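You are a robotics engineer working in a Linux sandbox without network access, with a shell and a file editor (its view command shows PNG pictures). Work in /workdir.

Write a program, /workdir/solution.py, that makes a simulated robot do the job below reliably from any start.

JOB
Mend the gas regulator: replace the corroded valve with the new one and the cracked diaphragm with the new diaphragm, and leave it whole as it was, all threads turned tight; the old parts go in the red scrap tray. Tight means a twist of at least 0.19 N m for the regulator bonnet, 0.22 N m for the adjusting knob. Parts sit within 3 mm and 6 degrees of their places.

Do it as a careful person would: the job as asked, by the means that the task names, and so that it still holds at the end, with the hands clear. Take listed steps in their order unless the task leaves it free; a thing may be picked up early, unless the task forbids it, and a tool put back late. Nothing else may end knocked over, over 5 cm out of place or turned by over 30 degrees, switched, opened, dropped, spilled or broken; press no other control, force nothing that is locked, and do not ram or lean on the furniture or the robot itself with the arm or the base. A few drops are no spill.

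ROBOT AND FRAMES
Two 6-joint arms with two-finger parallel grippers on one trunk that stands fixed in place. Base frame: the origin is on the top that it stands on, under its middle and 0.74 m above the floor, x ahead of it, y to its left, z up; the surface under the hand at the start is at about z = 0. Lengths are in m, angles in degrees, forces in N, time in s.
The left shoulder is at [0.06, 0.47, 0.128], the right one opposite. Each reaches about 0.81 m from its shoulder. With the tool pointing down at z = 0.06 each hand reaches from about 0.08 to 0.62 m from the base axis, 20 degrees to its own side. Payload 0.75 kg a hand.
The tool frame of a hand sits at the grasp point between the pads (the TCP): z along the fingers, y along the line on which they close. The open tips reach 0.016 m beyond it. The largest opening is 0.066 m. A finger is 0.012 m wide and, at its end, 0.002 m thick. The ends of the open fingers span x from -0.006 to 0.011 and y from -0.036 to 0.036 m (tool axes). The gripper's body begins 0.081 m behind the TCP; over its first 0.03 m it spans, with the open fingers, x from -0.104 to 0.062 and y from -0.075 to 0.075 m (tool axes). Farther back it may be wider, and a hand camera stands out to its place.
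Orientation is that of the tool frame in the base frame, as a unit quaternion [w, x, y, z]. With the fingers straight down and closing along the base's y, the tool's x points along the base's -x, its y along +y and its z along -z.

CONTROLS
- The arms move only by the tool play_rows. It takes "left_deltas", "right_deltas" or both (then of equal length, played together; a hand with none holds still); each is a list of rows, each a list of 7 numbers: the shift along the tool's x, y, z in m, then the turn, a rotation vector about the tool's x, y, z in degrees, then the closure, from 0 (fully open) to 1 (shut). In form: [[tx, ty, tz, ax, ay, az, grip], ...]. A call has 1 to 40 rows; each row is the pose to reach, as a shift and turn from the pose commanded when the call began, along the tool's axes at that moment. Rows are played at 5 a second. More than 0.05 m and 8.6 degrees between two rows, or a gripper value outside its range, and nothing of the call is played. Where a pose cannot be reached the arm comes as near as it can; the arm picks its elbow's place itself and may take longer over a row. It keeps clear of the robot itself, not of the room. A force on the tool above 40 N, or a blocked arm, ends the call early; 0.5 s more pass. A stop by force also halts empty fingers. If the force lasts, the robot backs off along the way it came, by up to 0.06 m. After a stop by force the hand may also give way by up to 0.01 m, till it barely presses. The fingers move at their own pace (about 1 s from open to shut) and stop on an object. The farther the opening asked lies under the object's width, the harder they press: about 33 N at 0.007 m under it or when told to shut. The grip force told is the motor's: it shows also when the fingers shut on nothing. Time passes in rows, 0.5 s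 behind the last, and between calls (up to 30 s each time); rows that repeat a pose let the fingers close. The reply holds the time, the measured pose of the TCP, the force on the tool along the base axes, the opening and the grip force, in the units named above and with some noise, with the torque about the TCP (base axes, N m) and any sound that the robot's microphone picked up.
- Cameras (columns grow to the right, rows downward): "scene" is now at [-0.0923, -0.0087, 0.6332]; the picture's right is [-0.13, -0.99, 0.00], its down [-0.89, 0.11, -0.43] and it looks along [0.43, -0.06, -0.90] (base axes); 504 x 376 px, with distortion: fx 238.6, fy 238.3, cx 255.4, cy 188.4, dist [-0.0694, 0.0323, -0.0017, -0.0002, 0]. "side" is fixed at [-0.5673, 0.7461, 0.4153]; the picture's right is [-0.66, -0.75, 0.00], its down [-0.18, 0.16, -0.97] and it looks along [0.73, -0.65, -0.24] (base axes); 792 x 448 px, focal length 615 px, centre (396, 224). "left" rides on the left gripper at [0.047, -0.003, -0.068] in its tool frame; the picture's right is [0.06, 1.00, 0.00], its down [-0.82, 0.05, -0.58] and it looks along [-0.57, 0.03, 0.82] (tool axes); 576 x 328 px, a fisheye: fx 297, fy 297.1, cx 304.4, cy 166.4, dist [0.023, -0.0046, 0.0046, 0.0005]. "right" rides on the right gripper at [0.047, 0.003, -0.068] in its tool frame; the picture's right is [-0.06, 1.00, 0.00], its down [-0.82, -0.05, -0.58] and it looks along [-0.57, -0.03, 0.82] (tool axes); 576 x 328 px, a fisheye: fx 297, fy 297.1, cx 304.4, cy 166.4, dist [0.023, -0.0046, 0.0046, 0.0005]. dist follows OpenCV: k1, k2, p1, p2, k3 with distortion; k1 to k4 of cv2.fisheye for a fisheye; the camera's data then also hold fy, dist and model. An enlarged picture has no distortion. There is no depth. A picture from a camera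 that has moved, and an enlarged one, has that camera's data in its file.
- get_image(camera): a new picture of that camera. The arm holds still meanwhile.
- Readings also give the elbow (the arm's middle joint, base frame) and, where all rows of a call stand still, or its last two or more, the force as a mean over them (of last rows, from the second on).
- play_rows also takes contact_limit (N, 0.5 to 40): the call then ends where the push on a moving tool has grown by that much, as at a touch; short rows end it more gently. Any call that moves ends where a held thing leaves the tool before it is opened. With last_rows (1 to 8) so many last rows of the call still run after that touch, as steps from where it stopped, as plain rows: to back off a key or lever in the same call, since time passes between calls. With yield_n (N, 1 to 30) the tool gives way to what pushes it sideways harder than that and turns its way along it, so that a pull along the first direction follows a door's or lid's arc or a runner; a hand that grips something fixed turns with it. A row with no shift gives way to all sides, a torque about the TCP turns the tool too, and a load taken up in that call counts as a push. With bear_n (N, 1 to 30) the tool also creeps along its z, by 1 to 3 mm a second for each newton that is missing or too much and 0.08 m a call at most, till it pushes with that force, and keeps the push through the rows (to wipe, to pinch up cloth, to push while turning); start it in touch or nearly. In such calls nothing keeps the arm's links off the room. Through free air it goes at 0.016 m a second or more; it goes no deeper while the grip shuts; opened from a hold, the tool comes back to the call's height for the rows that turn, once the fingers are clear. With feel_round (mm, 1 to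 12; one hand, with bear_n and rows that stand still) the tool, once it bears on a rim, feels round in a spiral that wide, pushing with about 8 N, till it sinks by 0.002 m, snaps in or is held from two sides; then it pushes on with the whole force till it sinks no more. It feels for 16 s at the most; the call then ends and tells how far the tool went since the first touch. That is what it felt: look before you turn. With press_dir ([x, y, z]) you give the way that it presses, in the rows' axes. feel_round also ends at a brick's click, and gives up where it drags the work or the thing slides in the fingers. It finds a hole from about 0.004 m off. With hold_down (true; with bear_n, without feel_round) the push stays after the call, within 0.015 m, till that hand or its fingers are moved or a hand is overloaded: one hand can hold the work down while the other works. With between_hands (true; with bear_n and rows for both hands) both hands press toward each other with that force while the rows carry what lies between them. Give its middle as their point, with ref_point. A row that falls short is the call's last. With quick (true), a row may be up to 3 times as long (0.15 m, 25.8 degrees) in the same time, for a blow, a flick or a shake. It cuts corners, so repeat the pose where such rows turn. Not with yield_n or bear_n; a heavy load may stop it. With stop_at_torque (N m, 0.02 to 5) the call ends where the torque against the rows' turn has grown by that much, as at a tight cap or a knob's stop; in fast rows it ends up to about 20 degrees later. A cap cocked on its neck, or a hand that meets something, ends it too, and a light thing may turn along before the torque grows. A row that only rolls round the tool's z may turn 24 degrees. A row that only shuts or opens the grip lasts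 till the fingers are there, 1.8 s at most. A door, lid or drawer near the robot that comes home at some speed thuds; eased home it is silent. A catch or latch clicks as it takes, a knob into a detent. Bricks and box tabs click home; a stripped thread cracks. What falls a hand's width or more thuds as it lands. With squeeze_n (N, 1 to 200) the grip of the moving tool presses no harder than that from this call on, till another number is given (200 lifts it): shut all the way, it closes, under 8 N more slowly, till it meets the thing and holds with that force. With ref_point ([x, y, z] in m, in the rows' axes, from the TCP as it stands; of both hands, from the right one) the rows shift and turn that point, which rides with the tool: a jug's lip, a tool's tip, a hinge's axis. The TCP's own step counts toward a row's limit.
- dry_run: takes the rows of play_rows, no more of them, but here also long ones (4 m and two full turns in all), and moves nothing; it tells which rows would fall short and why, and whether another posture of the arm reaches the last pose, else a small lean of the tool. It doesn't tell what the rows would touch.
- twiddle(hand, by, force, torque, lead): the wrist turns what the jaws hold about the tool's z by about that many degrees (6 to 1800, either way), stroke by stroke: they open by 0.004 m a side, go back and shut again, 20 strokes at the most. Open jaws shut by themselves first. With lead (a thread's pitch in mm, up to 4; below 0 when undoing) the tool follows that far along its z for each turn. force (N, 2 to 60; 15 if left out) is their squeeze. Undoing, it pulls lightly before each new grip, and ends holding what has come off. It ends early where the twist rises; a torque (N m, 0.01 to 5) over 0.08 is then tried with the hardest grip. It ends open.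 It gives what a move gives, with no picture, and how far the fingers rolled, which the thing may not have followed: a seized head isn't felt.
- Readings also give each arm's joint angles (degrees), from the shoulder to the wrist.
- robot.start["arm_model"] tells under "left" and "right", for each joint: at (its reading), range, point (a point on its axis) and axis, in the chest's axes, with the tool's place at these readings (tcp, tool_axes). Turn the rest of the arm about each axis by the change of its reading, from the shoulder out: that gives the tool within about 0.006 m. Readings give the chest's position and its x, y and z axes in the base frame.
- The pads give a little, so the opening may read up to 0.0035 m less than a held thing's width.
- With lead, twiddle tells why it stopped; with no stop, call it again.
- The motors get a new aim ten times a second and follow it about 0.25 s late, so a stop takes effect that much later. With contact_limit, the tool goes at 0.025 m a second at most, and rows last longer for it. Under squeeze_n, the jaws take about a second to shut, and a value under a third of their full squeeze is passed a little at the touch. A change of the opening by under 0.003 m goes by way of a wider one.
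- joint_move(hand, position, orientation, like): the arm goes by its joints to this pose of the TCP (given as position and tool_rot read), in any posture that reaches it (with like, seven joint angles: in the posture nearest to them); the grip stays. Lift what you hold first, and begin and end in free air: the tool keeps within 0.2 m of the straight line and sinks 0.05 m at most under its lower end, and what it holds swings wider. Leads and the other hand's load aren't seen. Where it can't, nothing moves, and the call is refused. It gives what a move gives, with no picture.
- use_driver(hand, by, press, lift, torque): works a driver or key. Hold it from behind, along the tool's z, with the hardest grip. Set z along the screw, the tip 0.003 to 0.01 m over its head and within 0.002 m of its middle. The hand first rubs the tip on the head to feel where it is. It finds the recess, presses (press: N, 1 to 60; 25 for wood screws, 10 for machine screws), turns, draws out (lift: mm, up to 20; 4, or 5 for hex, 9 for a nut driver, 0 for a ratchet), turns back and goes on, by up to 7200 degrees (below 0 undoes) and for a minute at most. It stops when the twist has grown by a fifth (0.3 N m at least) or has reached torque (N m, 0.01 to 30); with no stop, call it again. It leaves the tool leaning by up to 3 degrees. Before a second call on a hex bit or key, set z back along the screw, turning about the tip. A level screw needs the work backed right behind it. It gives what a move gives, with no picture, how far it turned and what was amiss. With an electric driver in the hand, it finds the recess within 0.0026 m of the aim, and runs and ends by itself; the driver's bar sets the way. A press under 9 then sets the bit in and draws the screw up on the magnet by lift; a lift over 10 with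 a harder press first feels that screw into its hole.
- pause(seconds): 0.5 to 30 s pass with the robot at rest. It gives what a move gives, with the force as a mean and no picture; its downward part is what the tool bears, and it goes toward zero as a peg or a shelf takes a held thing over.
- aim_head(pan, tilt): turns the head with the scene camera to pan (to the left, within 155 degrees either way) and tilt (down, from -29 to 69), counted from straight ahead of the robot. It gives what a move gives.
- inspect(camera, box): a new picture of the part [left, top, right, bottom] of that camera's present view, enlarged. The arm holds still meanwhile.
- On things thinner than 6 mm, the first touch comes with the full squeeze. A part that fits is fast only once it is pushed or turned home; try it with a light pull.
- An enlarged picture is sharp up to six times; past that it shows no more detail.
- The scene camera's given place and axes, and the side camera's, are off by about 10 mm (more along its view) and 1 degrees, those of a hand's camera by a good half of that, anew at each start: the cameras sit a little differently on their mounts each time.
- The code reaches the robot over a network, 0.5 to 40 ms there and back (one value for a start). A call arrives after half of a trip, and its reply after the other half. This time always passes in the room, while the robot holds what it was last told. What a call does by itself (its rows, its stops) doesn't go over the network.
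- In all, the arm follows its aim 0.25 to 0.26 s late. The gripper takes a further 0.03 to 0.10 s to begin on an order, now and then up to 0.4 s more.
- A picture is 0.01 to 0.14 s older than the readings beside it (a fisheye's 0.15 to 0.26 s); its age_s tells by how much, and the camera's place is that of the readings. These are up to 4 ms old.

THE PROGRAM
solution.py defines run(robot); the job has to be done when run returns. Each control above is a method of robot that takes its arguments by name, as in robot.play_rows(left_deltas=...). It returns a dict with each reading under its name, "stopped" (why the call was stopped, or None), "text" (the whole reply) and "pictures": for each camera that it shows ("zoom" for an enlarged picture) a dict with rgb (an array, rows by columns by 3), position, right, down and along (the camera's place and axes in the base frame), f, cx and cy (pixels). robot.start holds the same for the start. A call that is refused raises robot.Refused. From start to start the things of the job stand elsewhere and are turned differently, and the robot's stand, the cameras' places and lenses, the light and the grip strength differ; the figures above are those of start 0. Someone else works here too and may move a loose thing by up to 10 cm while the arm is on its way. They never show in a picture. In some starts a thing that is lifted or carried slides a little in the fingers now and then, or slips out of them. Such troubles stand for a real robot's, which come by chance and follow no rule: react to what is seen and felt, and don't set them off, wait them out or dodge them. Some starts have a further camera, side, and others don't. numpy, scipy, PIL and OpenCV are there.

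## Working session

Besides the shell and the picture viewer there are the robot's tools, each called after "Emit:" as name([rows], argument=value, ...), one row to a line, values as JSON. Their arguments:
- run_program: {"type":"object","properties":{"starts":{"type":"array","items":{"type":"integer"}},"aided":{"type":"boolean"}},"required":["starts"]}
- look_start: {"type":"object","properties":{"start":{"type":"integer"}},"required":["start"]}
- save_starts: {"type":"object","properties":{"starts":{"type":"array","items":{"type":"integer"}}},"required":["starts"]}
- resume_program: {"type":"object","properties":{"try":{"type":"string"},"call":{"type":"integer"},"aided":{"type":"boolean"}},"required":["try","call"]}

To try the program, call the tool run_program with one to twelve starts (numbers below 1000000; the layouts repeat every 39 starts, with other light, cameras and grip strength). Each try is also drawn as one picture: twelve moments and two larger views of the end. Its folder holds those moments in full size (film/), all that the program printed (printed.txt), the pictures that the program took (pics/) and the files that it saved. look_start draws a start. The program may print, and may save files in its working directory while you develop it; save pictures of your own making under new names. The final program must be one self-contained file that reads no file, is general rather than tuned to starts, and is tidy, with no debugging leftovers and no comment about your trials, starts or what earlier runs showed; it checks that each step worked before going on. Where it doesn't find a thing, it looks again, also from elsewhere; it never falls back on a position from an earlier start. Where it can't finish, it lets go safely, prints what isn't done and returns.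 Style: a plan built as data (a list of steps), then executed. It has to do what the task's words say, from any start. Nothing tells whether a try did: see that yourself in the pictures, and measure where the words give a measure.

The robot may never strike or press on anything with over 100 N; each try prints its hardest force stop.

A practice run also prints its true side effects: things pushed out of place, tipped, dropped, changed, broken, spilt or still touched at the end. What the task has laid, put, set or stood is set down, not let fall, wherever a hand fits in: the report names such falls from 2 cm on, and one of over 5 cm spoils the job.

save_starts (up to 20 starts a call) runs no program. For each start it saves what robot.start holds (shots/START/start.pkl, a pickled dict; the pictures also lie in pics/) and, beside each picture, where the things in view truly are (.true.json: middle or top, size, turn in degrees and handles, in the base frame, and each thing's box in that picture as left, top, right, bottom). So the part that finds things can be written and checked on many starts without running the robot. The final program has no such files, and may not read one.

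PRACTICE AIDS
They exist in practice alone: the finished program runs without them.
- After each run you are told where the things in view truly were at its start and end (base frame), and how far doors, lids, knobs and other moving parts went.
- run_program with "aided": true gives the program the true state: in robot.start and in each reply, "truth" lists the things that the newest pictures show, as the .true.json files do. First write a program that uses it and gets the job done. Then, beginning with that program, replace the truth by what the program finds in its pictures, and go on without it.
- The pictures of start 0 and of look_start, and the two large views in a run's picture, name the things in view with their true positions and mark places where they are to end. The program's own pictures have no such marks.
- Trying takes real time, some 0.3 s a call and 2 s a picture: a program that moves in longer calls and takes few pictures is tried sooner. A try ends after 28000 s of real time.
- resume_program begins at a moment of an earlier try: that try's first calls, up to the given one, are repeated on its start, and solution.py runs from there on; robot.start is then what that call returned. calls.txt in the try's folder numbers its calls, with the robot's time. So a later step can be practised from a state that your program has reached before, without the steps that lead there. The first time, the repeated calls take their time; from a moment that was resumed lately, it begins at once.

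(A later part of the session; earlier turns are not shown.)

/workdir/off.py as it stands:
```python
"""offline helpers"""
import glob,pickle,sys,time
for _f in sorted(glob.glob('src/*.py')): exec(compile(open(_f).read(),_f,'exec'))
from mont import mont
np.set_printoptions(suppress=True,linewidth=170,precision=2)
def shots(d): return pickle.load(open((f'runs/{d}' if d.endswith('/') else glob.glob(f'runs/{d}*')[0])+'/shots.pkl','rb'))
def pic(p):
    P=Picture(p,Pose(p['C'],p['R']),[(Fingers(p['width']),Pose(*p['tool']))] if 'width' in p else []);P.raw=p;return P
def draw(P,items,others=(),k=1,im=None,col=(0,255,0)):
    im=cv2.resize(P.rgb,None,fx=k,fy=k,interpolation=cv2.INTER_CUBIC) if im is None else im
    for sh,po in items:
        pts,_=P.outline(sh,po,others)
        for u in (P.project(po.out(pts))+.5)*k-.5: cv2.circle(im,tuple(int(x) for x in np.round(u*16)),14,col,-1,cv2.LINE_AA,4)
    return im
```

Emit:
run_program(starts=[0,6,8,11,12,14,15,16,17,7,13,18], aided=true)

```text
start 0: the program ran to its end; ended at 777 s after 399 calls; force stops 0; side effects: none; picture: runs/023_start0/film.png
truly, at the start (base frame, m): regulator body middle [0.25, -0.026, 0.036], turned -94.0 degrees; new valve middle [0.059, 0.146, 0.011], turned 126.0 degrees; new diaphragm middle [0.302, 0.129, 0.01], turned 146.0 degrees; regulator bonnet middle [0.242, -0.025, 0.093], turned -94.0 degrees; adjusting knob middle [0.242, -0.025, 0.133], turned -94.0 degrees; scrap tray top [0.33, -0.28, 0.004], turned -83.0 degrees; regulator leaflet middle [0.532, 0.031, 0.133], turned -92.0 degrees; service board middle [0.254, 0.269, 0.005], turned -92.0 degrees; red scrap tray middle [0.33, -0.28, 0.014], turned -83.0 degrees
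truly, at the end (base frame, m): regulator body middle [0.25, -0.026, 0.036], turned -94.0 degrees; new valve middle [0.059, 0.146, 0.011], turned 126.0 degrees; new diaphragm middle [0.302, 0.129, 0.01], turned 146.0 degrees; slip ring middle [0.242, -0.025, 0.075], turned -94.0 degrees; pressure spring middle [0.242, -0.025, 0.088], turned -93.0 degrees; spring button middle [0.242, -0.025, 0.108], turned -93.0 degrees; regulator bonnet middle [0.202, -0.183, 0.035], turned 100.0 degrees; adjusting knob middle [0.202, -0.183, 0.075], turned 100.0 degrees; cracked diaphragm middle [0.242, -0.025, 0.076], turned -94.0 degrees; scrap tray top [0.33, -0.28, 0.004], turned -83.0 degrees; red scrap tray middle [0.33, -0.28, 0.014], turned -83.0 degrees; red towel middle [0.277, 0.57, 0.02], its own corners [[0.238, 0.565, 0.001], [0.199, 0.5, 0.022], [0.226, 0.526, 0.032], [0.307, 0.693, 0.001]], 25% lying open; service board middle [0.254, 0.269, 0.005], turned -92.0 degrees; blue t-shirt middle [0.535, 0.624, 0.044], its own corners (two of the hem, then the upper outer ends) [[0.526, 0.718, 0.005], [0.554, 0.613, 0.002], [0.406, 0.704, 0.012], [0.595, 0.693, 0.001]], the middle of its top edge [0.504, 0.513, 0.004], 12% lying open; bent rod middle [0.224, 0.732, 0.022], turned -88.0 degrees
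the way leaves the reach of the right arm; trying again
the way leaves the reach of the right arm; trying again
the right arm stopped: the held thing left the tool (injected); trying again
the spring is not where it was; trying again
the spring is not where it was; trying again
Stopped: the spring is nowhere to be seen. Not done: lay the spring aside, lay the ring aside, scrap the cracked diaphragm, scrap the corroded valve, fit the new valve, fit the new diaphragm, put the ring back, put the spring back, put the button back, put the bonnet back, tighten the bonnet, tighten the knob, see that the cracked diaphragm is in the tray, see that the corroded valve is in the tray, take the hands away.

start 6: the program ran to its end; ended at 483 s after 377 calls; force stops 0; side effects: none; picture: runs/023_start6/film.png
truly, at the start (base frame, m): regulator body middle [0.241, -0.018, 0.036], turned -82.0 degrees; new valve middle [0.147, 0.218, 0.011], turned 155.0 degrees; new diaphragm middle [0.139, 0.148, 0.01], turned 65.0 degrees; regulator bonnet middle [0.234, -0.019, 0.093], turned -82.0 degrees; adjusting knob middle [0.234, -0.019, 0.133], turned -82.0 degrees; scrap tray top [0.444, -0.285, 0.004], turned -86.0 degrees; service board middle [0.386, 0.22, 0.005], turned -96.0 degrees; red scrap tray middle [0.444, -0.285, 0.014], turned -86.0 degrees; regulator leaflet middle [0.642, -0.024, 0.133], turned -90.0 degrees
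truly, at the end (base frame, m): regulator body middle [0.241, -0.018, 0.036], turned -82.0 degrees; new valve middle [0.147, 0.218, 0.011], turned 155.0 degrees; new diaphragm middle [0.139, 0.148, 0.01], turned 65.0 degrees; slip ring middle [0.234, -0.019, 0.075], turned -82.0 degrees; pressure spring middle [0.233, -0.019, 0.088], turned -82.0 degrees; spring button middle [0.234, -0.019, 0.108], turned -82.0 degrees; regulator bonnet middle [0.347, -0.277, 0.028], turned -20.0 degrees; adjusting knob middle [0.353, -0.238, 0.02], turned -20.0 degrees; cracked diaphragm middle [0.234, -0.019, 0.076], turned -82.0 degrees; scrap tray top [0.445, -0.285, 0.004], turned -86.0 degrees; red towel middle [0.377, 0.57, 0.02], its own corners [[0.338, 0.565, 0.001], [0.299, 0.5, 0.022], [0.326, 0.526, 0.032], [0.407, 0.693, 0.001]], 25% lying open; red scrap tray middle [0.445, -0.285, 0.014], turned -86.0 degrees; service board middle [0.386, 0.22, 0.005], turned -96.0 degrees; bent rod middle [0.324, 0.732, 0.022], turned -88.0 degrees; clamp strap middle [0.203, 0.739, 0.016], turned 2.0 degrees; blue t-shirt middle [0.635, 0.624, 0.044], its own corners (two of the hem, then the upper outer ends) [[0.626, 0.718, 0.005], [0.654, 0.613, 0.002], [0.506, 0.704, 0.012], [0.695, 0.693, 0.001]], the middle of its top edge [0.604, 0.513, 0.004], 12% lying open
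ed); trying again
the tray is not in sight; trying again
the tray is not in sight; trying again
the tray is not in sight; trying again
the tray is not in sight; trying again
the tray is not in sight; trying again
the tray is not in sight; trying again
the tray is not in sight; trying again
the tray is not in sight; trying again
the tray is not in sight; trying again
the tray is not in sight; trying again
the tray is not in sight; trying again
the tray is not in sight; trying again
the tray is not in sight; trying again
the tray is not in sight; trying again
the tray is not in sight; trying again
the tray is not in sight; trying again
the tray is not in sight; trying again
the tray is not in sight; trying again
the tray is not in sight; trying again
the tray is not in sight; trying again
the tray is not in sight; trying again
the tray is not in sight; trying again
the tray is not in sight; trying again
the right arm stopped: the held thing left the tool (injected); trying again
the tray is not in sight; trying again
the tray is not in sight; trying again
the tray is not in sight; trying again
the tray is not in sight; trying again
the tray is not in sight; trying again
the tray is not in sight; trying again
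the tray is not in sight; trying again
the tray is not in sight; trying again
the tray is not in sight; trying again
the tray is not in sight; trying again
the tray is not in sight; trying again
the tray is not in sight; trying again
the tray is not in sight; trying again
the tray is not in sight; trying again
the tray is not in sight; trying again
the tray is not in sight; trying again
the tray is not in sight; trying again
the tray is not in sight; trying again
the tray is not in sight; trying again
the tray is not in sight; trying again
the tray is not in sight; trying again
the tray is not in sight; trying again
the tray is not in sight; trying again
the tray is not in sight; trying again
the tray is not in sight; trying again
the tray is not in sight; trying again
the tray is not in sight; trying again
Stopped: the button cannot be brought to the table. Not done: lay the button aside, lay the spring aside, lay the ring aside, scrap the cracked diaphragm, scrap the corroded valve, fit the new valve, fit the new diaphragm, put the ring back, put the spring back, put the button back, put the bonnet back, tighten the bonnet, tighten the knob, see that the cracked diaphragm is in the tray, see that the corroded valve is in the tray, take the hands away.

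start 8: the program ran to its end; ended at 1236 s after 831 calls; force stops 0; side effects: none; picture: runs/023_start8/film.png
truly, at the start (base frame, m): regulator body middle [0.306, -0.077, 0.036], turned -101.0 degrees; new valve middle [0.203, 0.12, 0.02], turned 21.0 degrees; new diaphragm middle [0.217, 0.305, 0.019], turned 127.0 degrees; regulator bonnet middle [0.298, -0.076, 0.093], turned -101.0 degrees; adjusting knob middle [0.298, -0.076, 0.133], turned -101.0 degrees; scrap tray top [0.368, -0.313, 0.004], turned -76.0 degrees; service board middle [0.326, 0.211, 0.005], turned -90.0 degrees; regulator leaflet middle [0.587, -0.067, 0.133], turned -93.0 degrees; red scrap tray middle [0.368, -0.313, 0.014], turned -76.0 degrees
truly, at the end (base frame, m): regulator body middle [0.306, -0.077, 0.036], turned -101.0 degrees; new valve middle [0.298, -0.076, 0.069], turned 24.0 degrees; new diaphragm middle [0.298, -0.076, 0.076], turned -96.0 degrees; slip ring middle [0.299, -0.076, 0.075], turned -111.0 degrees; pressure spring middle [0.298, -0.076, 0.088], turned -101.0 degrees; spring button middle [0.157, -0.192, 0.008], turned -34.0 degrees; regulator bonnet middle [0.171, -0.048, 0.035], turned 103.0 degrees; adjusting knob middle [0.171, -0.048, 0.075], turned 103.0 degrees; corroded valve middle [0.375, -0.345, 0.015], turned -132.0 degrees; cracked diaphragm middle [0.358, -0.273, 0.014], turned -128.0 degrees; scrap tray top [0.368, -0.313, 0.004], turned -76.0 degrees; red towel middle [0.327, 0.52, 0.02], its own corners [[0.289, 0.515, 0.001], [0.249, 0.45, 0.022], [0.276, 0.476, 0.032], [0.357, 0.642, 0.001]], 25% lying open; red scrap tray middle [0.368, -0.313, 0.014], turned -76.0 degrees; service board middle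 [0.326, 0.211, 0.005], turned -90.0 degrees; bent rod middle [0.275, 0.682, 0.022], turned -88.0 degrees; blue t-shirt middle [0.586, 0.573, 0.044], its own corners (two of the hem, then the upper outer ends) [[0.576, 0.668, 0.005], [0.604, 0.563, 0.002], [0.456, 0.653, 0.012], [0.645, 0.643, 0.001]], the middle of its top edge [0.554, 0.463, 0.004], 12% lying open
the tray is not in sight; trying again
the right arm stopped: the held thing left the tool (injected); trying again
the left arm stopped: the held thing left the tool (injected); trying again
the right arm stopped: the held thing left the tool (injected); trying again
the button does not come free; trying again
something is in the way to the button; trying again
no hand can get at the button; trying again
no hand can get at the button; trying again
no hand can get at the button; trying again
no hand can get at the button; trying again
no hand can get at the button; trying again
no hand can get at the button; trying again
no hand can get at the button; trying again
no hand can get at the button; trying again
no hand can get at the button; trying again
no hand can get at the button; trying again
no hand can get at the button; trying again
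no hand can get at the button; trying again
Stopped: the button cannot be brought to the seat. Not done: put the button back, put the bonnet back, tighten the bonnet, tighten the knob, see that the cracked diaphragm is in the tray, see that the corroded valve is in the tray, take the hands away.

start 11: the program ran to its end; ended at 1231 s after 886 calls; force stops 0; side effects: none; picture: runs/023_start11/film.png
truly, at the start (base frame, m): regulator body middle [0.25, -0.13, 0.036], turned -100.0 degrees; new valve middle [0.109, 0.181, 0.011], turned 40.0 degrees; new diaphragm middle [0.23, 0.019, 0.01], turned -2.0 degrees; regulator bonnet middle [0.242, -0.129, 0.093], turned -100.0 degrees; adjusting knob middle [0.242, -0.129, 0.133], turned -100.0 degrees; scrap tray top [0.268, -0.368, 0.004], turned -84.0 degrees; red towel middle [0.277, 0.47, 0.02], its own corners [[0.239, 0.465, 0.001], [0.199, 0.4, 0.022], [0.226, 0.426, 0.032], [0.307, 0.592, 0.001]], 25% lying open; blue t-shirt middle [0.536, 0.523, 0.044], its own corners (two of the hem, then the upper outer ends) [[0.526, 0.618, 0.005], [0.554, 0.513, 0.002], [0.406, 0.603, 0.012], [0.595, 0.593, 0.001]], the middle of its top edge [0.504, 0.413, 0.004], 12% lying open; bent rod middle [0.225, 0.632, 0.022], turned -88.0 degrees; red scrap tray middle [0.268, -0.368, 0.014], turned -84.0 degrees; bent rod middle [0.225, 0.714, 0.022], turned -92.0 degrees; service board middle [0.281, 0.191, 0.005], turned -94.0 degrees; rod board middle [0.151, 0.714, 0.01], turned -90.0 degrees; regulator leaflet middle [0.544, -0.156, 0.133], turned -89.0 degrees
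truly, at the end (base frame, m): regulator body middle [0.25, -0.13, 0.036], turned -100.0 degrees; new valve middle [0.242, -0.128, 0.069], turned 14.0 degrees; new diaphragm middle [0.242, -0.129, 0.076], turned -63.0 degrees; regulator bonnet middle [0.242, -0.128, 0.093], turned -156.0 degrees; adjusting knob middle [0.242, -0.128, 0.133], turned -156.0 degrees; corroded valve middle [0.238, -0.326, 0.015], turned -79.0 degrees; cracked diaphragm middle [0.29, -0.365, 0.014], turned -152.0 degrees; scrap tray top [0.268, -0.368, 0.004], turned -84.0 degrees; red towel middle [0.277, 0.47, 0.02], its own corners [[0.239, 0.465, 0.001], [0.199, 0.4, 0.022], [0.226, 0.426, 0.032], [0.307, 0.592, 0.001]], 25% lying open; red scrap tray middle [0.268, -0.368, 0.014], turned -84.0 degrees; blue t-shirt middle [0.536, 0.523, 0.044], its own corners (two of the hem, then the upper outer ends) [[0.526, 0.618, 0.005], [0.554, 0.513, 0.002], [0.406, 0.603, 0.012], [0.595, 0.593, 0.001]], the middle of its top edge [0.504, 0.413, 0.004], 12% lying open; bent rod middle [0.225, 0.632, 0.022], turned -88.0 degrees; service board middle [0.281, 0.191, 0.005], turned -94.0 degrees; regulator leaflet middle [0.544, -0.156, 0.133], turned -89.0 degrees; bent rod middle [0.225, 0.714, 0.022], turned -92.0 degrees; rod board middle [0.151, 0.714, 0.01], turned -90.0 degrees
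the right arm stopped: the held thing left the tool (injected); trying again
the new valve is not where it was; trying again
the new diaphragm does not go into its seat; trying again
the right arm stopped: the held thing left the tool (injected); trying again
the right arm stopped: the held thing left the tool (injected); trying again
the bonnet does not come free; trying again

start 12: the program ran to its end; ended at 900 s after 546 calls; force stops 0; side effects: none; picture: runs/023_start12/film.png
truly, at the start (base frame, m): regulator body middle [0.244, -0.034, 0.036], turned -111.0 degrees; new valve middle [0.289, 0.173, 0.02], turned 161.0 degrees; new diaphragm middle [0.342, 0.204, 0.019], turned -92.0 degrees; regulator bonnet middle [0.237, -0.032, 0.093], turned -111.0 degrees; adjusting knob middle [0.237, -0.032, 0.133], turned -111.0 degrees; scrap tray top [0.395, -0.289, 0.004], turned -95.0 degrees; red scrap tray middle [0.395, -0.289, 0.014], turned -95.0 degrees; service board middle [0.318, 0.277, 0.005], turned -82.0 degrees; regulator leaflet middle [0.627, -0.024, 0.133], turned -92.0 degrees
truly, at the end (base frame, m): regulator body middle [0.244, -0.034, 0.036], turned -111.0 degrees; new valve middle [0.237, -0.031, 0.069], turned 136.0 degrees; new diaphragm middle [0.238, -0.032, 0.076], turned 3.0 degrees; slip ring middle [0.237, -0.032, 0.075], turned -100.0 degrees; pressure spring middle [0.237, -0.032, 0.088], turned -98.0 degrees; spring button middle [0.133, 0.001, 0.008], turned -48.0 degrees; regulator bonnet middle [0.367, -0.095, 0.035], turned 53.0 degrees; adjusting knob middle [0.367, -0.095, 0.075], turned 53.0 degrees; corroded valve middle [0.416, -0.314, 0.015], turned -161.0 degrees; cracked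 diaphragm middle [0.376, -0.256, 0.014], turned -152.0 degrees; scrap tray top [0.395, -0.289, 0.004], turned -95.0 degrees; red towel middle [0.377, 0.57, 0.02], its own corners [[0.338, 0.565, 0.001], [0.299, 0.5, 0.022], [0.326, 0.526, 0.032], [0.407, 0.693, 0.001]], 25% lying open; red scrap tray middle [0.395, -0.289, 0.014], turned -95.0 degrees; service board middle [0.318, 0.277, 0.005], turned -82.0 degrees; bent rod middle [0.324, 0.732, 0.022], turned -88.0 degrees; clamp strap middle [0.203, 0.739, 0.016], turned 2.0 degrees
the right arm stopped: the held thing left the tool (injected); trying again
the right arm stopped: the held thing left the tool (injected); trying again
the right arm stopped: the held thing left the tool (injected); trying again
no hand can get at the button; trying again
no hand can get at the button; trying again
no hand can get at the button; trying again
no hand can get at the button; trying again
no hand can get at the button; trying again
no hand can get at the button; trying again
no hand can get at the button; trying again
no hand can get at the button; trying again
no hand can get at the button; trying again
no hand can get at the button; trying again
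no hand can get at the button; trying again
no hand can get at the button; trying again
no hand can get at the button; trying again
no hand can get at the button; trying again
no hand can get at the button; trying again
no hand can get at the button; trying again
no hand can get at the button; trying again
no hand can get at the button; trying again
no hand can get at the button; trying again
no hand can get at the button; trying again
no hand can get at the button; trying again
no hand can get at the button; trying again
no hand can get at the button; trying again
no hand can get at the button; trying again
no hand can get at the button; trying again
no hand can get at the button; trying again
Stopped: the button cannot be brought to the seat. Not done: put the button back, put the bonnet back, tighten the bonnet, tighten the knob, see that the cracked diaphragm is in the tray, see that the corroded valve is in the tray, take the hands away.

start 14: the program ran to its end; ended at 747 s after 481 calls; force stops 0; side effects: none; picture: runs/023_start14/film.png
truly, at the start (base frame, m): regulator body middle [0.296, -0.051, 0.036], turned -87.0 degrees; new valve middle [0.351, 0.213, 0.02], turned 146.0 degrees; new diaphragm middle [0.128, 0.231, 0.01], turned 45.0 degrees; regulator bonnet middle [0.289, -0.051, 0.093], turned -87.0 degrees; adjusting knob middle [0.289, -0.051, 0.133], turned -87.0 degrees; scrap tray top [0.437, -0.266, 0.004], turned -65.0 degrees; service board middle [0.388, 0.209, 0.005], turned -87.0 degrees; red scrap tray middle [0.437, -0.266, 0.014], turned -65.0 degrees; regulator leaflet middle [0.638, -0.001, 0.133], turned -90.0 degrees
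truly, at the end (base frame, m): regulator body middle [0.296, -0.051, 0.036], turned -87.0 degrees; new valve middle [0.289, -0.051, 0.069], turned 123.0 degrees; new diaphragm middle [0.289, -0.051, 0.076], turned -145.0 degrees; slip ring middle [0.289, -0.051, 0.075], turned -80.0 degrees; pressure spring middle [0.33, -0.132, 0.031], turned -132.0 degrees; spring button middle [0.423, -0.11, 0.008], turned -110.0 degrees; regulator bonnet middle [0.208, -0.058, 0.039], turned 92.0 degrees; adjusting knob middle [0.172, -0.063, 0.022], turned 92.0 degrees; corroded valve middle [0.468, -0.275, 0.015], turned -108.0 degrees; cracked diaphragm middle [0.403, -0.248, 0.014], turned -122.0 degrees; scrap tray top [0.437, -0.266, 0.004], turned -65.0 degrees; red towel middle [0.377, 0.57, 0.02], its own corners [[0.339, 0.565, 0.001], [0.299, 0.5, 0.022], [0.326, 0.526, 0.032], [0.407, 0.692, 0.001]], 25% lying open; red scrap tray middle [0.437, -0.266, 0.014], turned -65.0 degrees; service board middle [0.388, 0.209, 0.005], turned -87.0 degrees; bent rod middle [0.325, 0.732, 0.022], turned -88.0 degrees; clamp strap middle [0.203, 0.739, 0.016], turned 2.0 degrees
the tray is not in sight; trying again
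the tray is not in sight; trying again
the right arm stopped: the held thing left the tool (injected); trying again
the right arm stopped: the held thing left the tool (injected); trying again
no hand can get at the spring; trying again
no hand can get at the spring; trying again
no hand can get at the spring; trying again
no hand can get at the spring; trying again
no hand can get at the spring; trying again
no hand can get at the spring; trying again
no hand can get at the spring; trying again
no hand can get at the spring; trying again
no hand can get at the spring; trying again
no hand can get at the spring; trying again
no hand can get at the spring; trying again
no hand can get at the spring; trying again
no hand can get at the spring; trying again
no hand can get at the spring; trying again
no hand can get at the spring; trying again
no hand can get at the spring; trying again
no hand can get at the spring; trying again
no hand can get at the spring; trying again
no hand can get at the spring; trying again
no hand can get at the spring; trying again
no hand can get at the spring; trying again
no hand can get at the spring; trying again
no hand can get at the spring; trying again
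no hand can get at the spring; trying again
no hand can get at the spring; trying again
no hand can get at the spring; trying again
Stopped: the spring cannot be brought to the seat. Not done: put the spring back, put the button back, put the bonnet back, tighten the bonnet, tighten the knob, see that the cracked diaphragm is in the tray, see that the corroded valve is in the tray, take the hands away.

start 15: the program ran to its end; ended at 1750 s after 1283 calls; force stops 0; side effects: none; picture: runs/023_start15/film.png
truly, at the start (base frame, m): regulator body middle [0.41, -0.025, 0.036], turned -57.0 degrees; new valve middle [0.192, -0.013, 0.011], turned 149.0 degrees; new diaphragm middle [0.133, 0.21, 0.01], turned -159.0 degrees; regulator bonnet middle [0.404, -0.029, 0.093], turned -57.0 degrees; adjusting knob middle [0.404, -0.029, 0.133], turned -57.0 degrees; scrap tray top [0.447, -0.263, 0.004], turned -84.0 degrees; service board middle [0.373, 0.224, 0.005], turned -87.0 degrees; red scrap tray middle [0.447, -0.263, 0.014], turned -84.0 degrees; regulator leaflet middle [0.651, 0.06, 0.133], turned -90.0 degrees
truly, at the end (base frame, m): regulator body middle [0.41, -0.025, 0.036], turned -57.0 degrees; new valve middle [0.404, -0.029, 0.069], turned 141.0 degrees; new diaphragm middle [0.404, -0.029, 0.075], turned 124.0 degrees; regulator bonnet middle [0.404, -0.029, 0.094], turned 151.0 degrees; adjusting knob middle [0.404, -0.029, 0.136], turned -3.0 degrees; corroded valve middle [0.475, -0.282, 0.015], turned -80.0 degrees; cracked diaphragm middle [0.422, -0.234, 0.014], turned -70.0 degrees; scrap tray top [0.448, -0.263, 0.004], turned -84.0 degrees; red towel middle [0.377, 0.57, 0.02], its own corners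 [[0.338, 0.565, 0.001], [0.299, 0.5, 0.022], [0.326, 0.526, 0.032], [0.407, 0.693, 0.001]], 25% lying open; red scrap tray middle [0.448, -0.263, 0.014], turned -84.0 degrees; service board middle [0.373, 0.224, 0.005], turned -87.0 degrees; bent rod middle [0.324, 0.732, 0.022], turned -88.0 degrees; clamp strap middle [0.203, 0.739, 0.016], turned 2.0 degrees; blue t-shirt middle [0.635, 0.624, 0.044], its own corners (two of the hem, then the upper outer ends) [[0.626, 0.718, 0.005], [0.654, 0.613, 0.002], [0.506, 0.704, 0.012], [0.695, 0.693, 0.001]], the middle of its top edge [0.604, 0.513, 0.004], 12% lying open
the right arm stopped: the held thing left the tool (injected); trying again
the right arm stopped: the held thing left the tool (injected); trying again
the spring does not go into its seat; trying again
the spring does not go into its seat; trying again
the right arm cannot reach [ 0.4  -0.03  0.14]; trying again
the spring does not go into its seat; trying again
the right arm stopped: the held thing left the tool (injected); trying again
the button is not where it was; trying again

start 16: the program ran to its end; ended at 652 s after 396 calls; force stops 0; side effects: none; picture: runs/023_start16/film.png
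truly, at the start (base frame, m): regulator body middle [0.172, -0.005, 0.036], turned -99.0 degrees; new valve middle [0.305, 0.011, 0.011], turned 146.0 degrees; new diaphragm middle [0.245, 0.272, 0.019], turned -100.0 degrees; regulator bonnet middle [0.164, -0.004, 0.093], turned -99.0 degrees; adjusting knob middle [0.164, -0.004, 0.133], turned -99.0 degrees; scrap tray top [0.278, -0.267, 0.004], turned -117.0 degrees; red scrap tray middle [0.278, -0.267, 0.014], turned -117.0 degrees; service board middle [0.273, 0.293, 0.005], turned -75.0 degrees; regulator leaflet middle [0.548, -0.04, 0.133], turned -91.0 degrees
truly, at the end (base frame, m): regulator body middle [0.172, -0.005, 0.036], turned -99.0 degrees; new valve middle [0.263, -0.018, 0.007], turned 163.0 degrees; new diaphragm middle [0.245, 0.272, 0.019], turned -100.0 degrees; slip ring middle [0.363, -0.048, 0.006], turned -122.0 degrees; pressure spring middle [0.386, -0.146, 0.019], turned -121.0 degrees; spring button middle [0.287, -0.064, 0.008], turned -131.0 degrees; regulator bonnet middle [0.169, -0.168, 0.035], turned 84.0 degrees; adjusting knob middle [0.169, -0.168, 0.075], turned 84.0 degrees; corroded valve middle [0.241, -0.284, 0.015], turned -138.0 degrees; cracked diaphragm middle [0.297, -0.23, 0.014], turned -118.0 degrees; scrap tray top [0.278, -0.267, 0.004], turned -117.0 degrees; red towel middle [0.277, 0.57, 0.02], its own corners [[0.239, 0.565, 0.001], [0.199, 0.5, 0.022], [0.226, 0.526, 0.032], [0.307, 0.692, 0.001]], 25% lying open; red scrap tray middle [0.278, -0.267, 0.014], turned -117.0 degrees; service board middle [0.273, 0.293, 0.005], turned -75.0 degrees; blue t-shirt middle [0.536, 0.623, 0.044], its own corners (two of the hem, then the upper outer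 ends) [[0.526, 0.718, 0.005], [0.554, 0.613, 0.002], [0.406, 0.703, 0.012], [0.595, 0.693, 0.001]], the middle of its top edge [0.504, 0.513, 0.004], 12% lying open
the right arm stopped: the held thing left the tool (injected); trying again
the left arm stopped: the held thing left the tool (injected); trying again
no hand can get at the new valve; trying again
no hand can get at the new valve; trying again
no hand can get at the new valve; trying again
no hand can get at the new valve; trying again
no hand can get at the new valve; trying again
no hand can get at the new valve; trying again
no hand can get at the new valve; trying again
no hand can get at the new valve; trying again
no hand can get at the new valve; trying again
no hand can get at the new valve; trying again
no hand can get at the new valve; trying again
no hand can get at the new valve; trying again
no hand can get at the new valve; trying again
no hand can get at the new valve; trying again
no hand can get at the new valve; trying again
no hand can get at the new valve; trying again
no hand can get at the new valve; trying again
no hand can get at the new valve; trying again
no hand can get at the new valve; trying again
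no hand can get at the new valve; trying again
no hand can get at the new valve; trying again
no hand can get at the new valve; trying again
no hand can get at the new valve; trying again
no hand can get at the new valve; trying again
no hand can get at the new valve; trying again
no hand can get at the new valve; trying again
Stopped: the new valve cannot be brought to the seat. Not done: fit the new valve, fit the new diaphragm, put the ring back, put the spring back, put the button back, put the bonnet back, tighten the bonnet, tighten the knob, see that the cracked diaphragm is in the tray, see that the corroded valve is in the tray, take the hands away.

start 17: the program ran to its end; ended at 1458 s after 391 calls; force stops 0; side effects: none; picture: runs/023_start17/film.png
truly, at the start (base frame, m): regulator body middle [0.247, -0.018, 0.036], turned -146.0 degrees; new valve middle [0.086, 0.251, 0.011], turned 104.0 degrees; new diaphragm middle [0.175, 0.278, 0.019], turned 68.0 degrees; regulator bonnet middle [0.243, -0.012, 0.093], turned -146.0 degrees; adjusting knob middle [0.243, -0.012, 0.133], turned -146.0 degrees; scrap tray top [0.25, -0.293, 0.004], turned -67.0 degrees; red scrap tray middle [0.25, -0.293, 0.014], turned -67.0 degrees; regulator leaflet middle [0.539, 0.0, 0.133], turned -92.0 degrees; service board middle [0.243, 0.229, 0.005], turned -91.0 degrees
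truly, at the end (base frame, m): regulator body middle [0.247, -0.018, 0.036], turned -146.0 degrees; new valve middle [0.086, 0.251, 0.011], turned 104.0 degrees; new diaphragm middle [0.175, 0.278, 0.019], turned 68.0 degrees; slip ring middle [0.153, -0.17, 0.006], turned -128.0 degrees; pressure spring middle [0.393, -0.081, 0.019], turned -156.0 degrees; spring button middle [0.124, -0.095, 0.008], turned -123.0 degrees; regulator bonnet middle [0.304, -0.141, 0.035], turned -8.0 degrees; adjusting knob middle [0.304, -0.141, 0.075], turned -8.0 degrees; corroded valve middle [0.243, -0.012, 0.069], turned -142.0 degrees; cracked diaphragm middle [0.259, -0.256, 0.014], turned -162.0 degrees; scrap tray top [0.25, -0.293, 0.004], turned -67.0 degrees; red towel middle [0.277, 0.57, 0.02], its own corners [[0.239, 0.565, 0.001], [0.199, 0.5, 0.022], [0.226, 0.526, 0.032], [0.307, 0.692, 0.001]], 25% lying open; red scrap tray middle [0.25, -0.293, 0.014], turned -67.0 degrees; service board middle [0.243, 0.229, 0.005], turned -91.0 degrees; blue t-shirt middle [0.536, 0.623, 0.044], its own corners (two of the hem, then the upper outer ends) [[0.526, 0.718, 0.005], [0.554, 0.613, 0.002], [0.406, 0.703, 0.012], [0.595, 0.693, 0.001]], the middle of its top edge [0.504, 0.513, 0.004], 12% lying open; bent rod middle [0.225, 0.732, 0.022], turned -88.0 degrees
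the right arm stopped: the held thing left the tool (injected); trying again
the right arm stopped: the held thing left the tool (injected); trying again
no hand can get at the corroded valve; trying again
no hand can get at the corroded valve; trying again
no hand can get at the corroded valve; trying again
no hand can get at the corroded valve; trying again
no hand can get at the corroded valve; trying again
no hand can get at the corroded valve; trying again
no hand can get at the corroded valve; trying again
no hand can get at the corroded valve; trying again
no hand can get at the corroded valve; trying again
no hand can get at the corroded valve; trying again
no hand can get at the corroded valve; trying again
no hand can get at the corroded valve; trying again
no hand can get at the corroded valve; trying again
no hand can get at the corroded valve; trying again
no hand can get at the corroded valve; trying again
no hand can get at the corroded valve; trying again
no hand can get at the corroded valve; trying again
no hand can get at the corroded valve; trying again
no hand can get at the corroded valve; trying again
no hand can get at the corroded valve; trying again
no hand can get at the corroded valve; trying again
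no hand can get at the corroded valve; trying again
no hand can get at the corroded valve; trying again
no hand can get at the corroded valve; trying again
no hand can get at the corroded valve; trying again
no hand can get at the corroded valve; trying again
no hand can get at the corroded valve; trying again
Stopped: the corroded valve cannot be brought to the tray. Not done: scrap the corroded valve, fit the new valve, fit the new diaphragm, put the ring back, put the spring back, put the button back, put the bonnet back, tighten the bonnet, tighten the knob, see that the cracked diaphragm is in the tray, see that the corroded valve is in the tray, take the hands away.

start 7: the program ran to its end; ended at 1215 s after 807 calls; force stops 0; side effects: none; picture: runs/023_start7/film.png
truly, at the start (base frame, m): regulator body middle [0.159, -0.028, 0.036], turned -78.0 degrees; new valve middle [0.071, 0.295, 0.011], turned -78.0 degrees; new diaphragm middle [0.185, 0.256, 0.019], turned -107.0 degrees; regulator bonnet middle [0.152, -0.029, 0.093], turned -78.0 degrees; adjusting knob middle [0.152, -0.029, 0.133], turned -78.0 degrees; scrap tray top [0.264, -0.261, 0.004], turned -93.0 degrees; red scrap tray middle [0.264, -0.261, 0.014], turned -93.0 degrees; regulator leaflet middle [0.531, 0.032, 0.133], turned -87.0 degrees; service board middle [0.264, 0.222, 0.005], turned -89.0 degrees
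truly, at the end (base frame, m): regulator body middle [0.159, -0.028, 0.036], turned -78.0 degrees; new valve middle [0.152, -0.029, 0.069], turned 31.0 degrees; new diaphragm middle [0.152, -0.029, 0.076], turned -129.0 degrees; regulator bonnet middle [0.152, -0.029, 0.093], turned 128.0 degrees; adjusting knob middle [0.152, -0.029, 0.133], turned 128.0 degrees; corroded valve middle [0.287, -0.284, 0.015], turned -125.0 degrees; cracked diaphragm middle [0.244, -0.228, 0.014], turned -118.0 degrees; scrap tray top [0.264, -0.261, 0.004], turned -93.0 degrees; red towel middle [0.277, 0.57, 0.02], its own corners [[0.239, 0.565, 0.001], [0.199, 0.5, 0.022], [0.226, 0.526, 0.032], [0.307, 0.692, 0.001]], 25% lying open; red scrap tray middle [0.264, -0.261, 0.014], turned -93.0 degrees; service board middle [0.264, 0.222, 0.005], turned -89.0 degrees; blue t-shirt middle [0.536, 0.623, 0.044], its own corners (two of the hem, then the upper outer ends) [[0.526, 0.718, 0.005], [0.554, 0.613, 0.002], [0.406, 0.703, 0.012], [0.595, 0.693, 0.001]], the middle of its top edge [0.504, 0.513, 0.004], 12% lying open; bent rod middle [0.225, 0.732, 0.022], turned -88.0 degrees
the right arm stopped: the held thing left the tool (injected); trying again
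the right arm stopped: the held thing left the tool (injected); trying again
the right arm stopped: the held thing left the tool (injected); trying again

start 13: the program ran to its end; ended at 752 s after 396 calls; force stops 0; side effects: none; picture: runs/023_start13/film.png
truly, at the start (base frame, m): regulator body middle [0.342, -0.082, 0.036], turned -108.0 degrees; new valve middle [0.202, -0.102, 0.011], turned -38.0 degrees; new diaphragm middle [0.304, 0.08, 0.015], turned 177.0 degrees; regulator bonnet middle [0.334, -0.08, 0.093], turned -108.0 degrees; adjusting knob middle [0.334, -0.08, 0.133], turned -108.0 degrees; scrap tray top [0.343, -0.336, 0.004], turned -107.0 degrees; red scrap tray middle [0.343, -0.336, 0.014], turned -107.0 degrees; service board middle [0.284, 0.199, 0.005], turned -96.0 degrees; regulator leaflet middle [0.574, -0.117, 0.133], turned -94.0 degrees
truly, at the end (base frame, m): regulator body middle [0.342, -0.082, 0.036], turned -108.0 degrees; new valve middle [0.202, -0.102, 0.011], turned -38.0 degrees; new diaphragm middle [0.304, 0.08, 0.015], turned 177.0 degrees; slip ring middle [0.334, -0.08, 0.075], turned -108.0 degrees; pressure spring middle [0.335, -0.079, 0.088], turned -109.0 degrees; spring button middle [0.335, -0.078, 0.108], turned -109.0 degrees; regulator bonnet middle [0.215, -0.019, 0.035], turned 99.0 degrees; adjusting knob middle [0.215, -0.019, 0.075], turned 99.0 degrees; cracked diaphragm middle [0.334, -0.08, 0.076], turned -108.0 degrees; scrap tray top [0.343, -0.336, 0.004], turned -107.0 degrees; red towel middle [0.327, 0.52, 0.02], its own corners [[0.289, 0.515, 0.001], [0.249, 0.45, 0.022], [0.276, 0.476, 0.032], [0.357, 0.642, 0.001]], 25% lying open; red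 scrap tray middle [0.343, -0.336, 0.014], turned -107.0 degrees; service board middle [0.284, 0.199, 0.005], turned -96.0 degrees; blue t-shirt middle [0.586, 0.573, 0.044], its own corners (two of the hem, then the upper outer ends) [[0.576, 0.668, 0.005], [0.604, 0.563, 0.002], [0.456, 0.653, 0.012], [0.645, 0.643, 0.001]], the middle of its top edge [0.554, 0.463, 0.004], 12% lying open; regulator leaflet middle [0.574, -0.117, 0.133], turned -94.0 degrees; rod board middle [0.201, 0.764, 0.01], turned -90.0 degrees
the right arm stopped: the held thing left the tool (injected); trying again
the spring is not where it was; trying again
the spring is not where it was; trying again
Stopped: the spring is nowhere to be seen. Not done: lay the spring aside, lay the ring aside, scrap the cracked diaphragm, scrap the corroded valve, fit the new valve, fit the new diaphragm, put the ring back, put the spring back, put the button back, put the bonnet back, tighten the bonnet, tighten the knob, see that the cracked diaphragm is in the tray, see that the corroded valve is in the tray, take the hands away.

start 18: the program ran to its end; ended at 1087 s after 777 calls; force stops 0; side effects: none; picture: runs/023_start18/film.png
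truly, at the start (base frame, m): regulator body middle [0.183, -0.066, 0.036], turned -114.0 degrees; new valve middle [0.32, 0.1, 0.007], turned 171.0 degrees; new diaphragm middle [0.167, 0.275, 0.01], turned 40.0 degrees; regulator bonnet middle [0.176, -0.063, 0.093], turned -114.0 degrees; adjusting knob middle [0.176, -0.063, 0.133], turned -114.0 degrees; scrap tray top [0.306, -0.328, 0.004], turned -103.0 degrees; red scrap tray middle [0.306, -0.328, 0.014], turned -103.0 degrees; regulator leaflet middle [0.594, -0.117, 0.133], turned -88.0 degrees; service board middle [0.327, 0.223, 0.005], turned -100.0 degrees
truly, at the end (base frame, m): regulator body middle [0.183, -0.066, 0.036], turned -114.0 degrees; new valve middle [0.176, -0.063, 0.069], turned 114.0 degrees; new diaphragm middle [0.176, -0.063, 0.076], turned -124.0 degrees; regulator bonnet middle [0.176, -0.063, 0.093], turned 68.0 degrees; adjusting knob middle [0.176, -0.063, 0.133], turned 68.0 degrees; corroded valve middle [0.326, -0.354, 0.015], turned -177.0 degrees; cracked diaphragm middle [0.292, -0.293, 0.014], turned -151.0 degrees; scrap tray top [0.306, -0.328, 0.004], turned -103.0 degrees; red towel middle [0.327, 0.52, 0.02], its own corners [[0.289, 0.515, 0.001], [0.249, 0.45, 0.022], [0.276, 0.476, 0.032], [0.357, 0.642, 0.001]], 25% lying open; red scrap tray middle [0.306, -0.328, 0.014], turned -103.0 degrees; service board middle [0.327, 0.223, 0.005], turned -100.0 degrees; bent rod middle [0.275, 0.682, 0.022], turned -88.0 degrees; blue t-shirt middle [0.586, 0.573, 0.044], its own corners (two of the hem, then the upper outer ends) [[0.576, 0.668, 0.005], [0.604, 0.563, 0.002], [0.456, 0.653, 0.012], [0.645, 0.643, 0.001]], the middle of its top edge [0.554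, 0.463, 0.004], 12% lying open; clamp strap middle [0.153, 0.689, 0.016], turned 2.0 degrees; bent rod middle [0.275, 0.764, 0.022], turned -92.0 degrees; regulator leaflet middle [0.594, -0.117, 0.133], turned -88.0 degrees
the right arm stopped: the held thing left the tool (injected); trying again
the right arm stopped: the held thing left the tool (injected); trying again
the right arm stopped: the held thing left the tool (injected); trying again
```

```bash
cd /workdir
for s in 6 8 14; do echo == $s; grep -h "fit tray\|fit board\|fit leaflet" runs/023_start$s/log.txt | head -9; done; grep -h "fit tray" runs/02[13]_start*/log.txt | awk '{print $4}' | sort | uniq -c; cat v.py
```

```text
== 6
[55]    fit tray 0.50 [ 445.9 -281.     0. ] yaw -86.3
[56]    fit board 0.67 [387.4 223.2  -1.4] yaw -96.1
[57]    fit leaflet 0.77 [552.4 -20.4  -0.1] yaw -89.9
[60]    fit tray 0.50 [ 446.  -281.3   -0.1] yaw -86.0
[61]    fit board 0.67 [387.4 223.2  -1.4] yaw -96.1
[62]    fit leaflet 0.76 [552.4 -20.4  -0.1] yaw -89.9
[75]    fit tray 0.50 [ 446.  -281.3   -0.1] yaw -86.0
[76]    fit board 0.67 [387.4 223.2  -1.4] yaw -96.1
[77]    fit leaflet 0.76 [552.4 -20.4  -0.1] yaw -89.9
== 8
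[55]    fit tray 0.50 [ 366.1 -315.6    0.3] yaw -76.6
[56]    fit board 0.75 [327.4 209.1  -0.6] yaw -90.8
[57]    fit leaflet 0.74 [495.1 -63.7   0.2] yaw -93.8
[60]    fit tray 0.51 [ 366.1 -315.5    0.4] yaw -76.6
[61]    fit board 0.75 [327.3 209.1  -0.6] yaw -90.8
[62]    fit leaflet 0.74 [495.2 -63.7   0.2] yaw -93.8
[75]    fit tray 0.22 [ 376.9 -297.6   -0. ] yaw -167.3
[78]    fit tray 0.49 [ 366.  -315.5    0.4] yaw -76.6
[79]    fit board 0.75 [327.3 209.1  -0.6] yaw -90.8
== 14
[55]    fit tray 0.47 [ 439.1 -266.8    0.5] yaw -64.2
[56]    fit board 0.80 [389.3 208.7  -0.6] yaw -87.0
[57]    fit leaflet 0.73 [547.9  -1.7   0.3] yaw -89.6
[60]    fit tray 0.46 [ 439.  -266.8    0.6] yaw -64.2
[61]    fit board 0.80 [389.3 208.7  -0.6] yaw -87.0
[62]    fit leaflet 0.73 [548.   -1.7   0.3] yaw -89.5
[78]    fit tray 0.24 [ 446.3 -247.    -0. ] yaw -154.7
[81]    fit tray 0.24 [ 446.2 -247.     0. ] yaw -154.7
[84]    fit tray 0.46 [ 439.1 -266.8    0.5] yaw -64.2
      3 0.19
      5 0.20
      4 0.21
      8 0.22
     16 0.23
     16 0.24
      5 0.25
      1 0.26
      3 0.27
      1 0.28
      1 0.30
      5 0.31
      1 0.33
      2 0.34
      3 0.35
      1 0.36
      1 0.37
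      5 0.38
      4 0.39
      2 0.40
      3 0.41
     11 0.42
     10 0.43
      7 0.44
      3 0.45
     11 0.46
     22 0.47
     15 0.48
      1 0.49
     12 0.50
      3 0.51
      2 0.53
      2 0.61
      1 0.62
"""v.py RUN cols scale call[r]... : pictures of a run with their fits (r = raw)"""
from off import *
from PIL import Image
SH={t.name:t.shape for t in fixtures()+parts()}
def pics(run):
    L=pickle.load(open(f'runs/{run}/dev.pkl','rb'))[1];F=sorted(glob.glob(f'runs/{run}/pics/*_zoom.png'),key=lambda f:int(f.split('/')[-1].split('_')[0]))
    return {p['call']:dict(p,file=f) for p,f in zip(L,F[len(F)-len(L):])}
def load(run,call,D=None):
    p=dict((D or pics(run))[call]);p['rgb']=np.array(Image.open(p['file']).convert('RGB'))
    P=pic(p);P.table=p['table'];P.fits=[(n,Pose(o,a),s) for n,o,a,s in p['fits']];return P
if __name__=='__main__':
    run=sys.argv[1];D=pics(run);ims=[]
    for c in sys.argv[4:]:
        P=load(run,int(c.rstrip('r')),D);im=P.rgb.copy()
        if not c.endswith('r'):
            best={}
            for n,po,s in P.fits:
                if s>best.get(n,(None,-1))[1]: best[n]=(po,s)
            for n,(po,s) in best.items(): im=draw(P,[(SH[n],po)],im=im,col=(0,255,255) if n in('regulator','tray') else (0,255,0))
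        cv2.putText(im,c,(4,24),0,.9,(0,255,0),2);ims.append(im)
    mont(ims,'pics/m.png',int(sys.argv[2]),float(sys.argv[3]))
```

```bash
cd /workdir && for s in 0 13 8 12 14 16 17; do echo == $s; grep -n "FAULTS\|INJECT\|MISHAP" runs/023_start$s/log.txt | cut -c1-140 | uniq -f3 | head -9; done
```

```text
== 0
1:[0] FAULTS {6: ('lift', 0.6935061961089244), 5: ('lift', 0.3736174216887508), 13: ('carry', 0.24693497564522593)}
68:[102]   MISHAP the way leaves the reach of the right arm
154:[180]   INJECT lift button row 0 of 3
156:[180]   MISHAP the right arm stopped: the held thing left the tool (injected)
176:[204]   MISHAP the spring is not where it was
== 13
1:[0] FAULTS {5: ('lift', 0.9098457380318622), 12: ('carry', 0.32007937549178345), 11: ('lift', 0.536368523109662)}
140:[171]   INJECT lift button row 0 of 3
142:[171]   MISHAP the right arm stopped: the held thing left the tool (injected)
199:[249]   MISHAP the spring is not where it was
== 8
1:[0] FAULTS {11: ('carry', 0.9941144804344743), 5: ('carry', 0.6187121852181569), 12: ('lift', 0.34105427928203813)}
44:[75]   MISHAP the tray is not in sight
162:[191]   INJECT carry button row 6 of 15
164:[191]   MISHAP the right arm stopped: the held thing left the tool (injected)
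374:[362]   INJECT carry new diaphragm row 24 of 29
376:[362]   MISHAP the left arm stopped: the held thing left the tool (injected)
448:[437]   INJECT lift ring row 0 of 3
450:[437]   MISHAP the right arm stopped: the held thing left the tool (injected)
592:[566]   MISHAP the button does not come free
== 12
1:[0] FAULTS {5: ('lift', 0.14634938740360293), 9: ('carry', 0.8727481976775119), 14: ('carry', 0.7297445328497465)}
136:[159]   INJECT lift button row 0 of 3
138:[159]   MISHAP the right arm stopped: the held thing left the tool (injected)
334:[337]   INJECT carry corroded valve row 19 of 26
336:[337]   MISHAP the right arm stopped: the held thing left the tool (injected)
543:[509]   INJECT carry button row 9 of 17
545:[509]   MISHAP the right arm stopped: the held thing left the tool (injected)
552:[516]   MISHAP no hand can get at the button
== 14
1:[0] FAULTS {14: ('carry', 0.28119147717356596), 4: ('carry', 0.12252137175906674), 13: ('carry', 0.6294840204764574)}
46:[78]   MISHAP the tray is not in sight
123:[160]   INJECT carry bonnet row 1 of 18
125:[160]   MISHAP the right arm stopped: the held thing left the tool (injected)
459:[432]   INJECT carry spring row 7 of 16
461:[432]   MISHAP the right arm stopped: the held thing left the tool (injected)
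474:[452]   MISHAP no hand can get at the spring
== 16
1:[0] FAULTS {11: ('carry', 0.4501769469799781), 10: ('carry', 0.47713863134257983), 6: ('lift', 0.7197370682121212)}
177:[201]   INJECT lift spring row 0 of 3
179:[201]   MISHAP the right arm stopped: the held thing left the tool (injected)
363:[358]   INJECT carry new valve row 5 of 16
365:[358]   MISHAP the left arm stopped: the held thing left the tool (injected)
374:[367]   MISHAP no hand can get at the new valve
== 17
1:[0] FAULTS {5: ('lift', 0.3447963934689018), 9: ('lift', 0.2595316465314982), 13: ('carry', 0.6649631131882847)}
135:[159]   INJECT lift button row 0 of 3
137:[159]   MISHAP the right arm stopped: the held thing left the tool (injected)
318:[324]   INJECT lift corroded valve row 0 of 3
320:[324]   MISHAP the right arm stopped: the held thing left the tool (injected)
342:[361]   MISHAP no hand can get at the corroded valve
```

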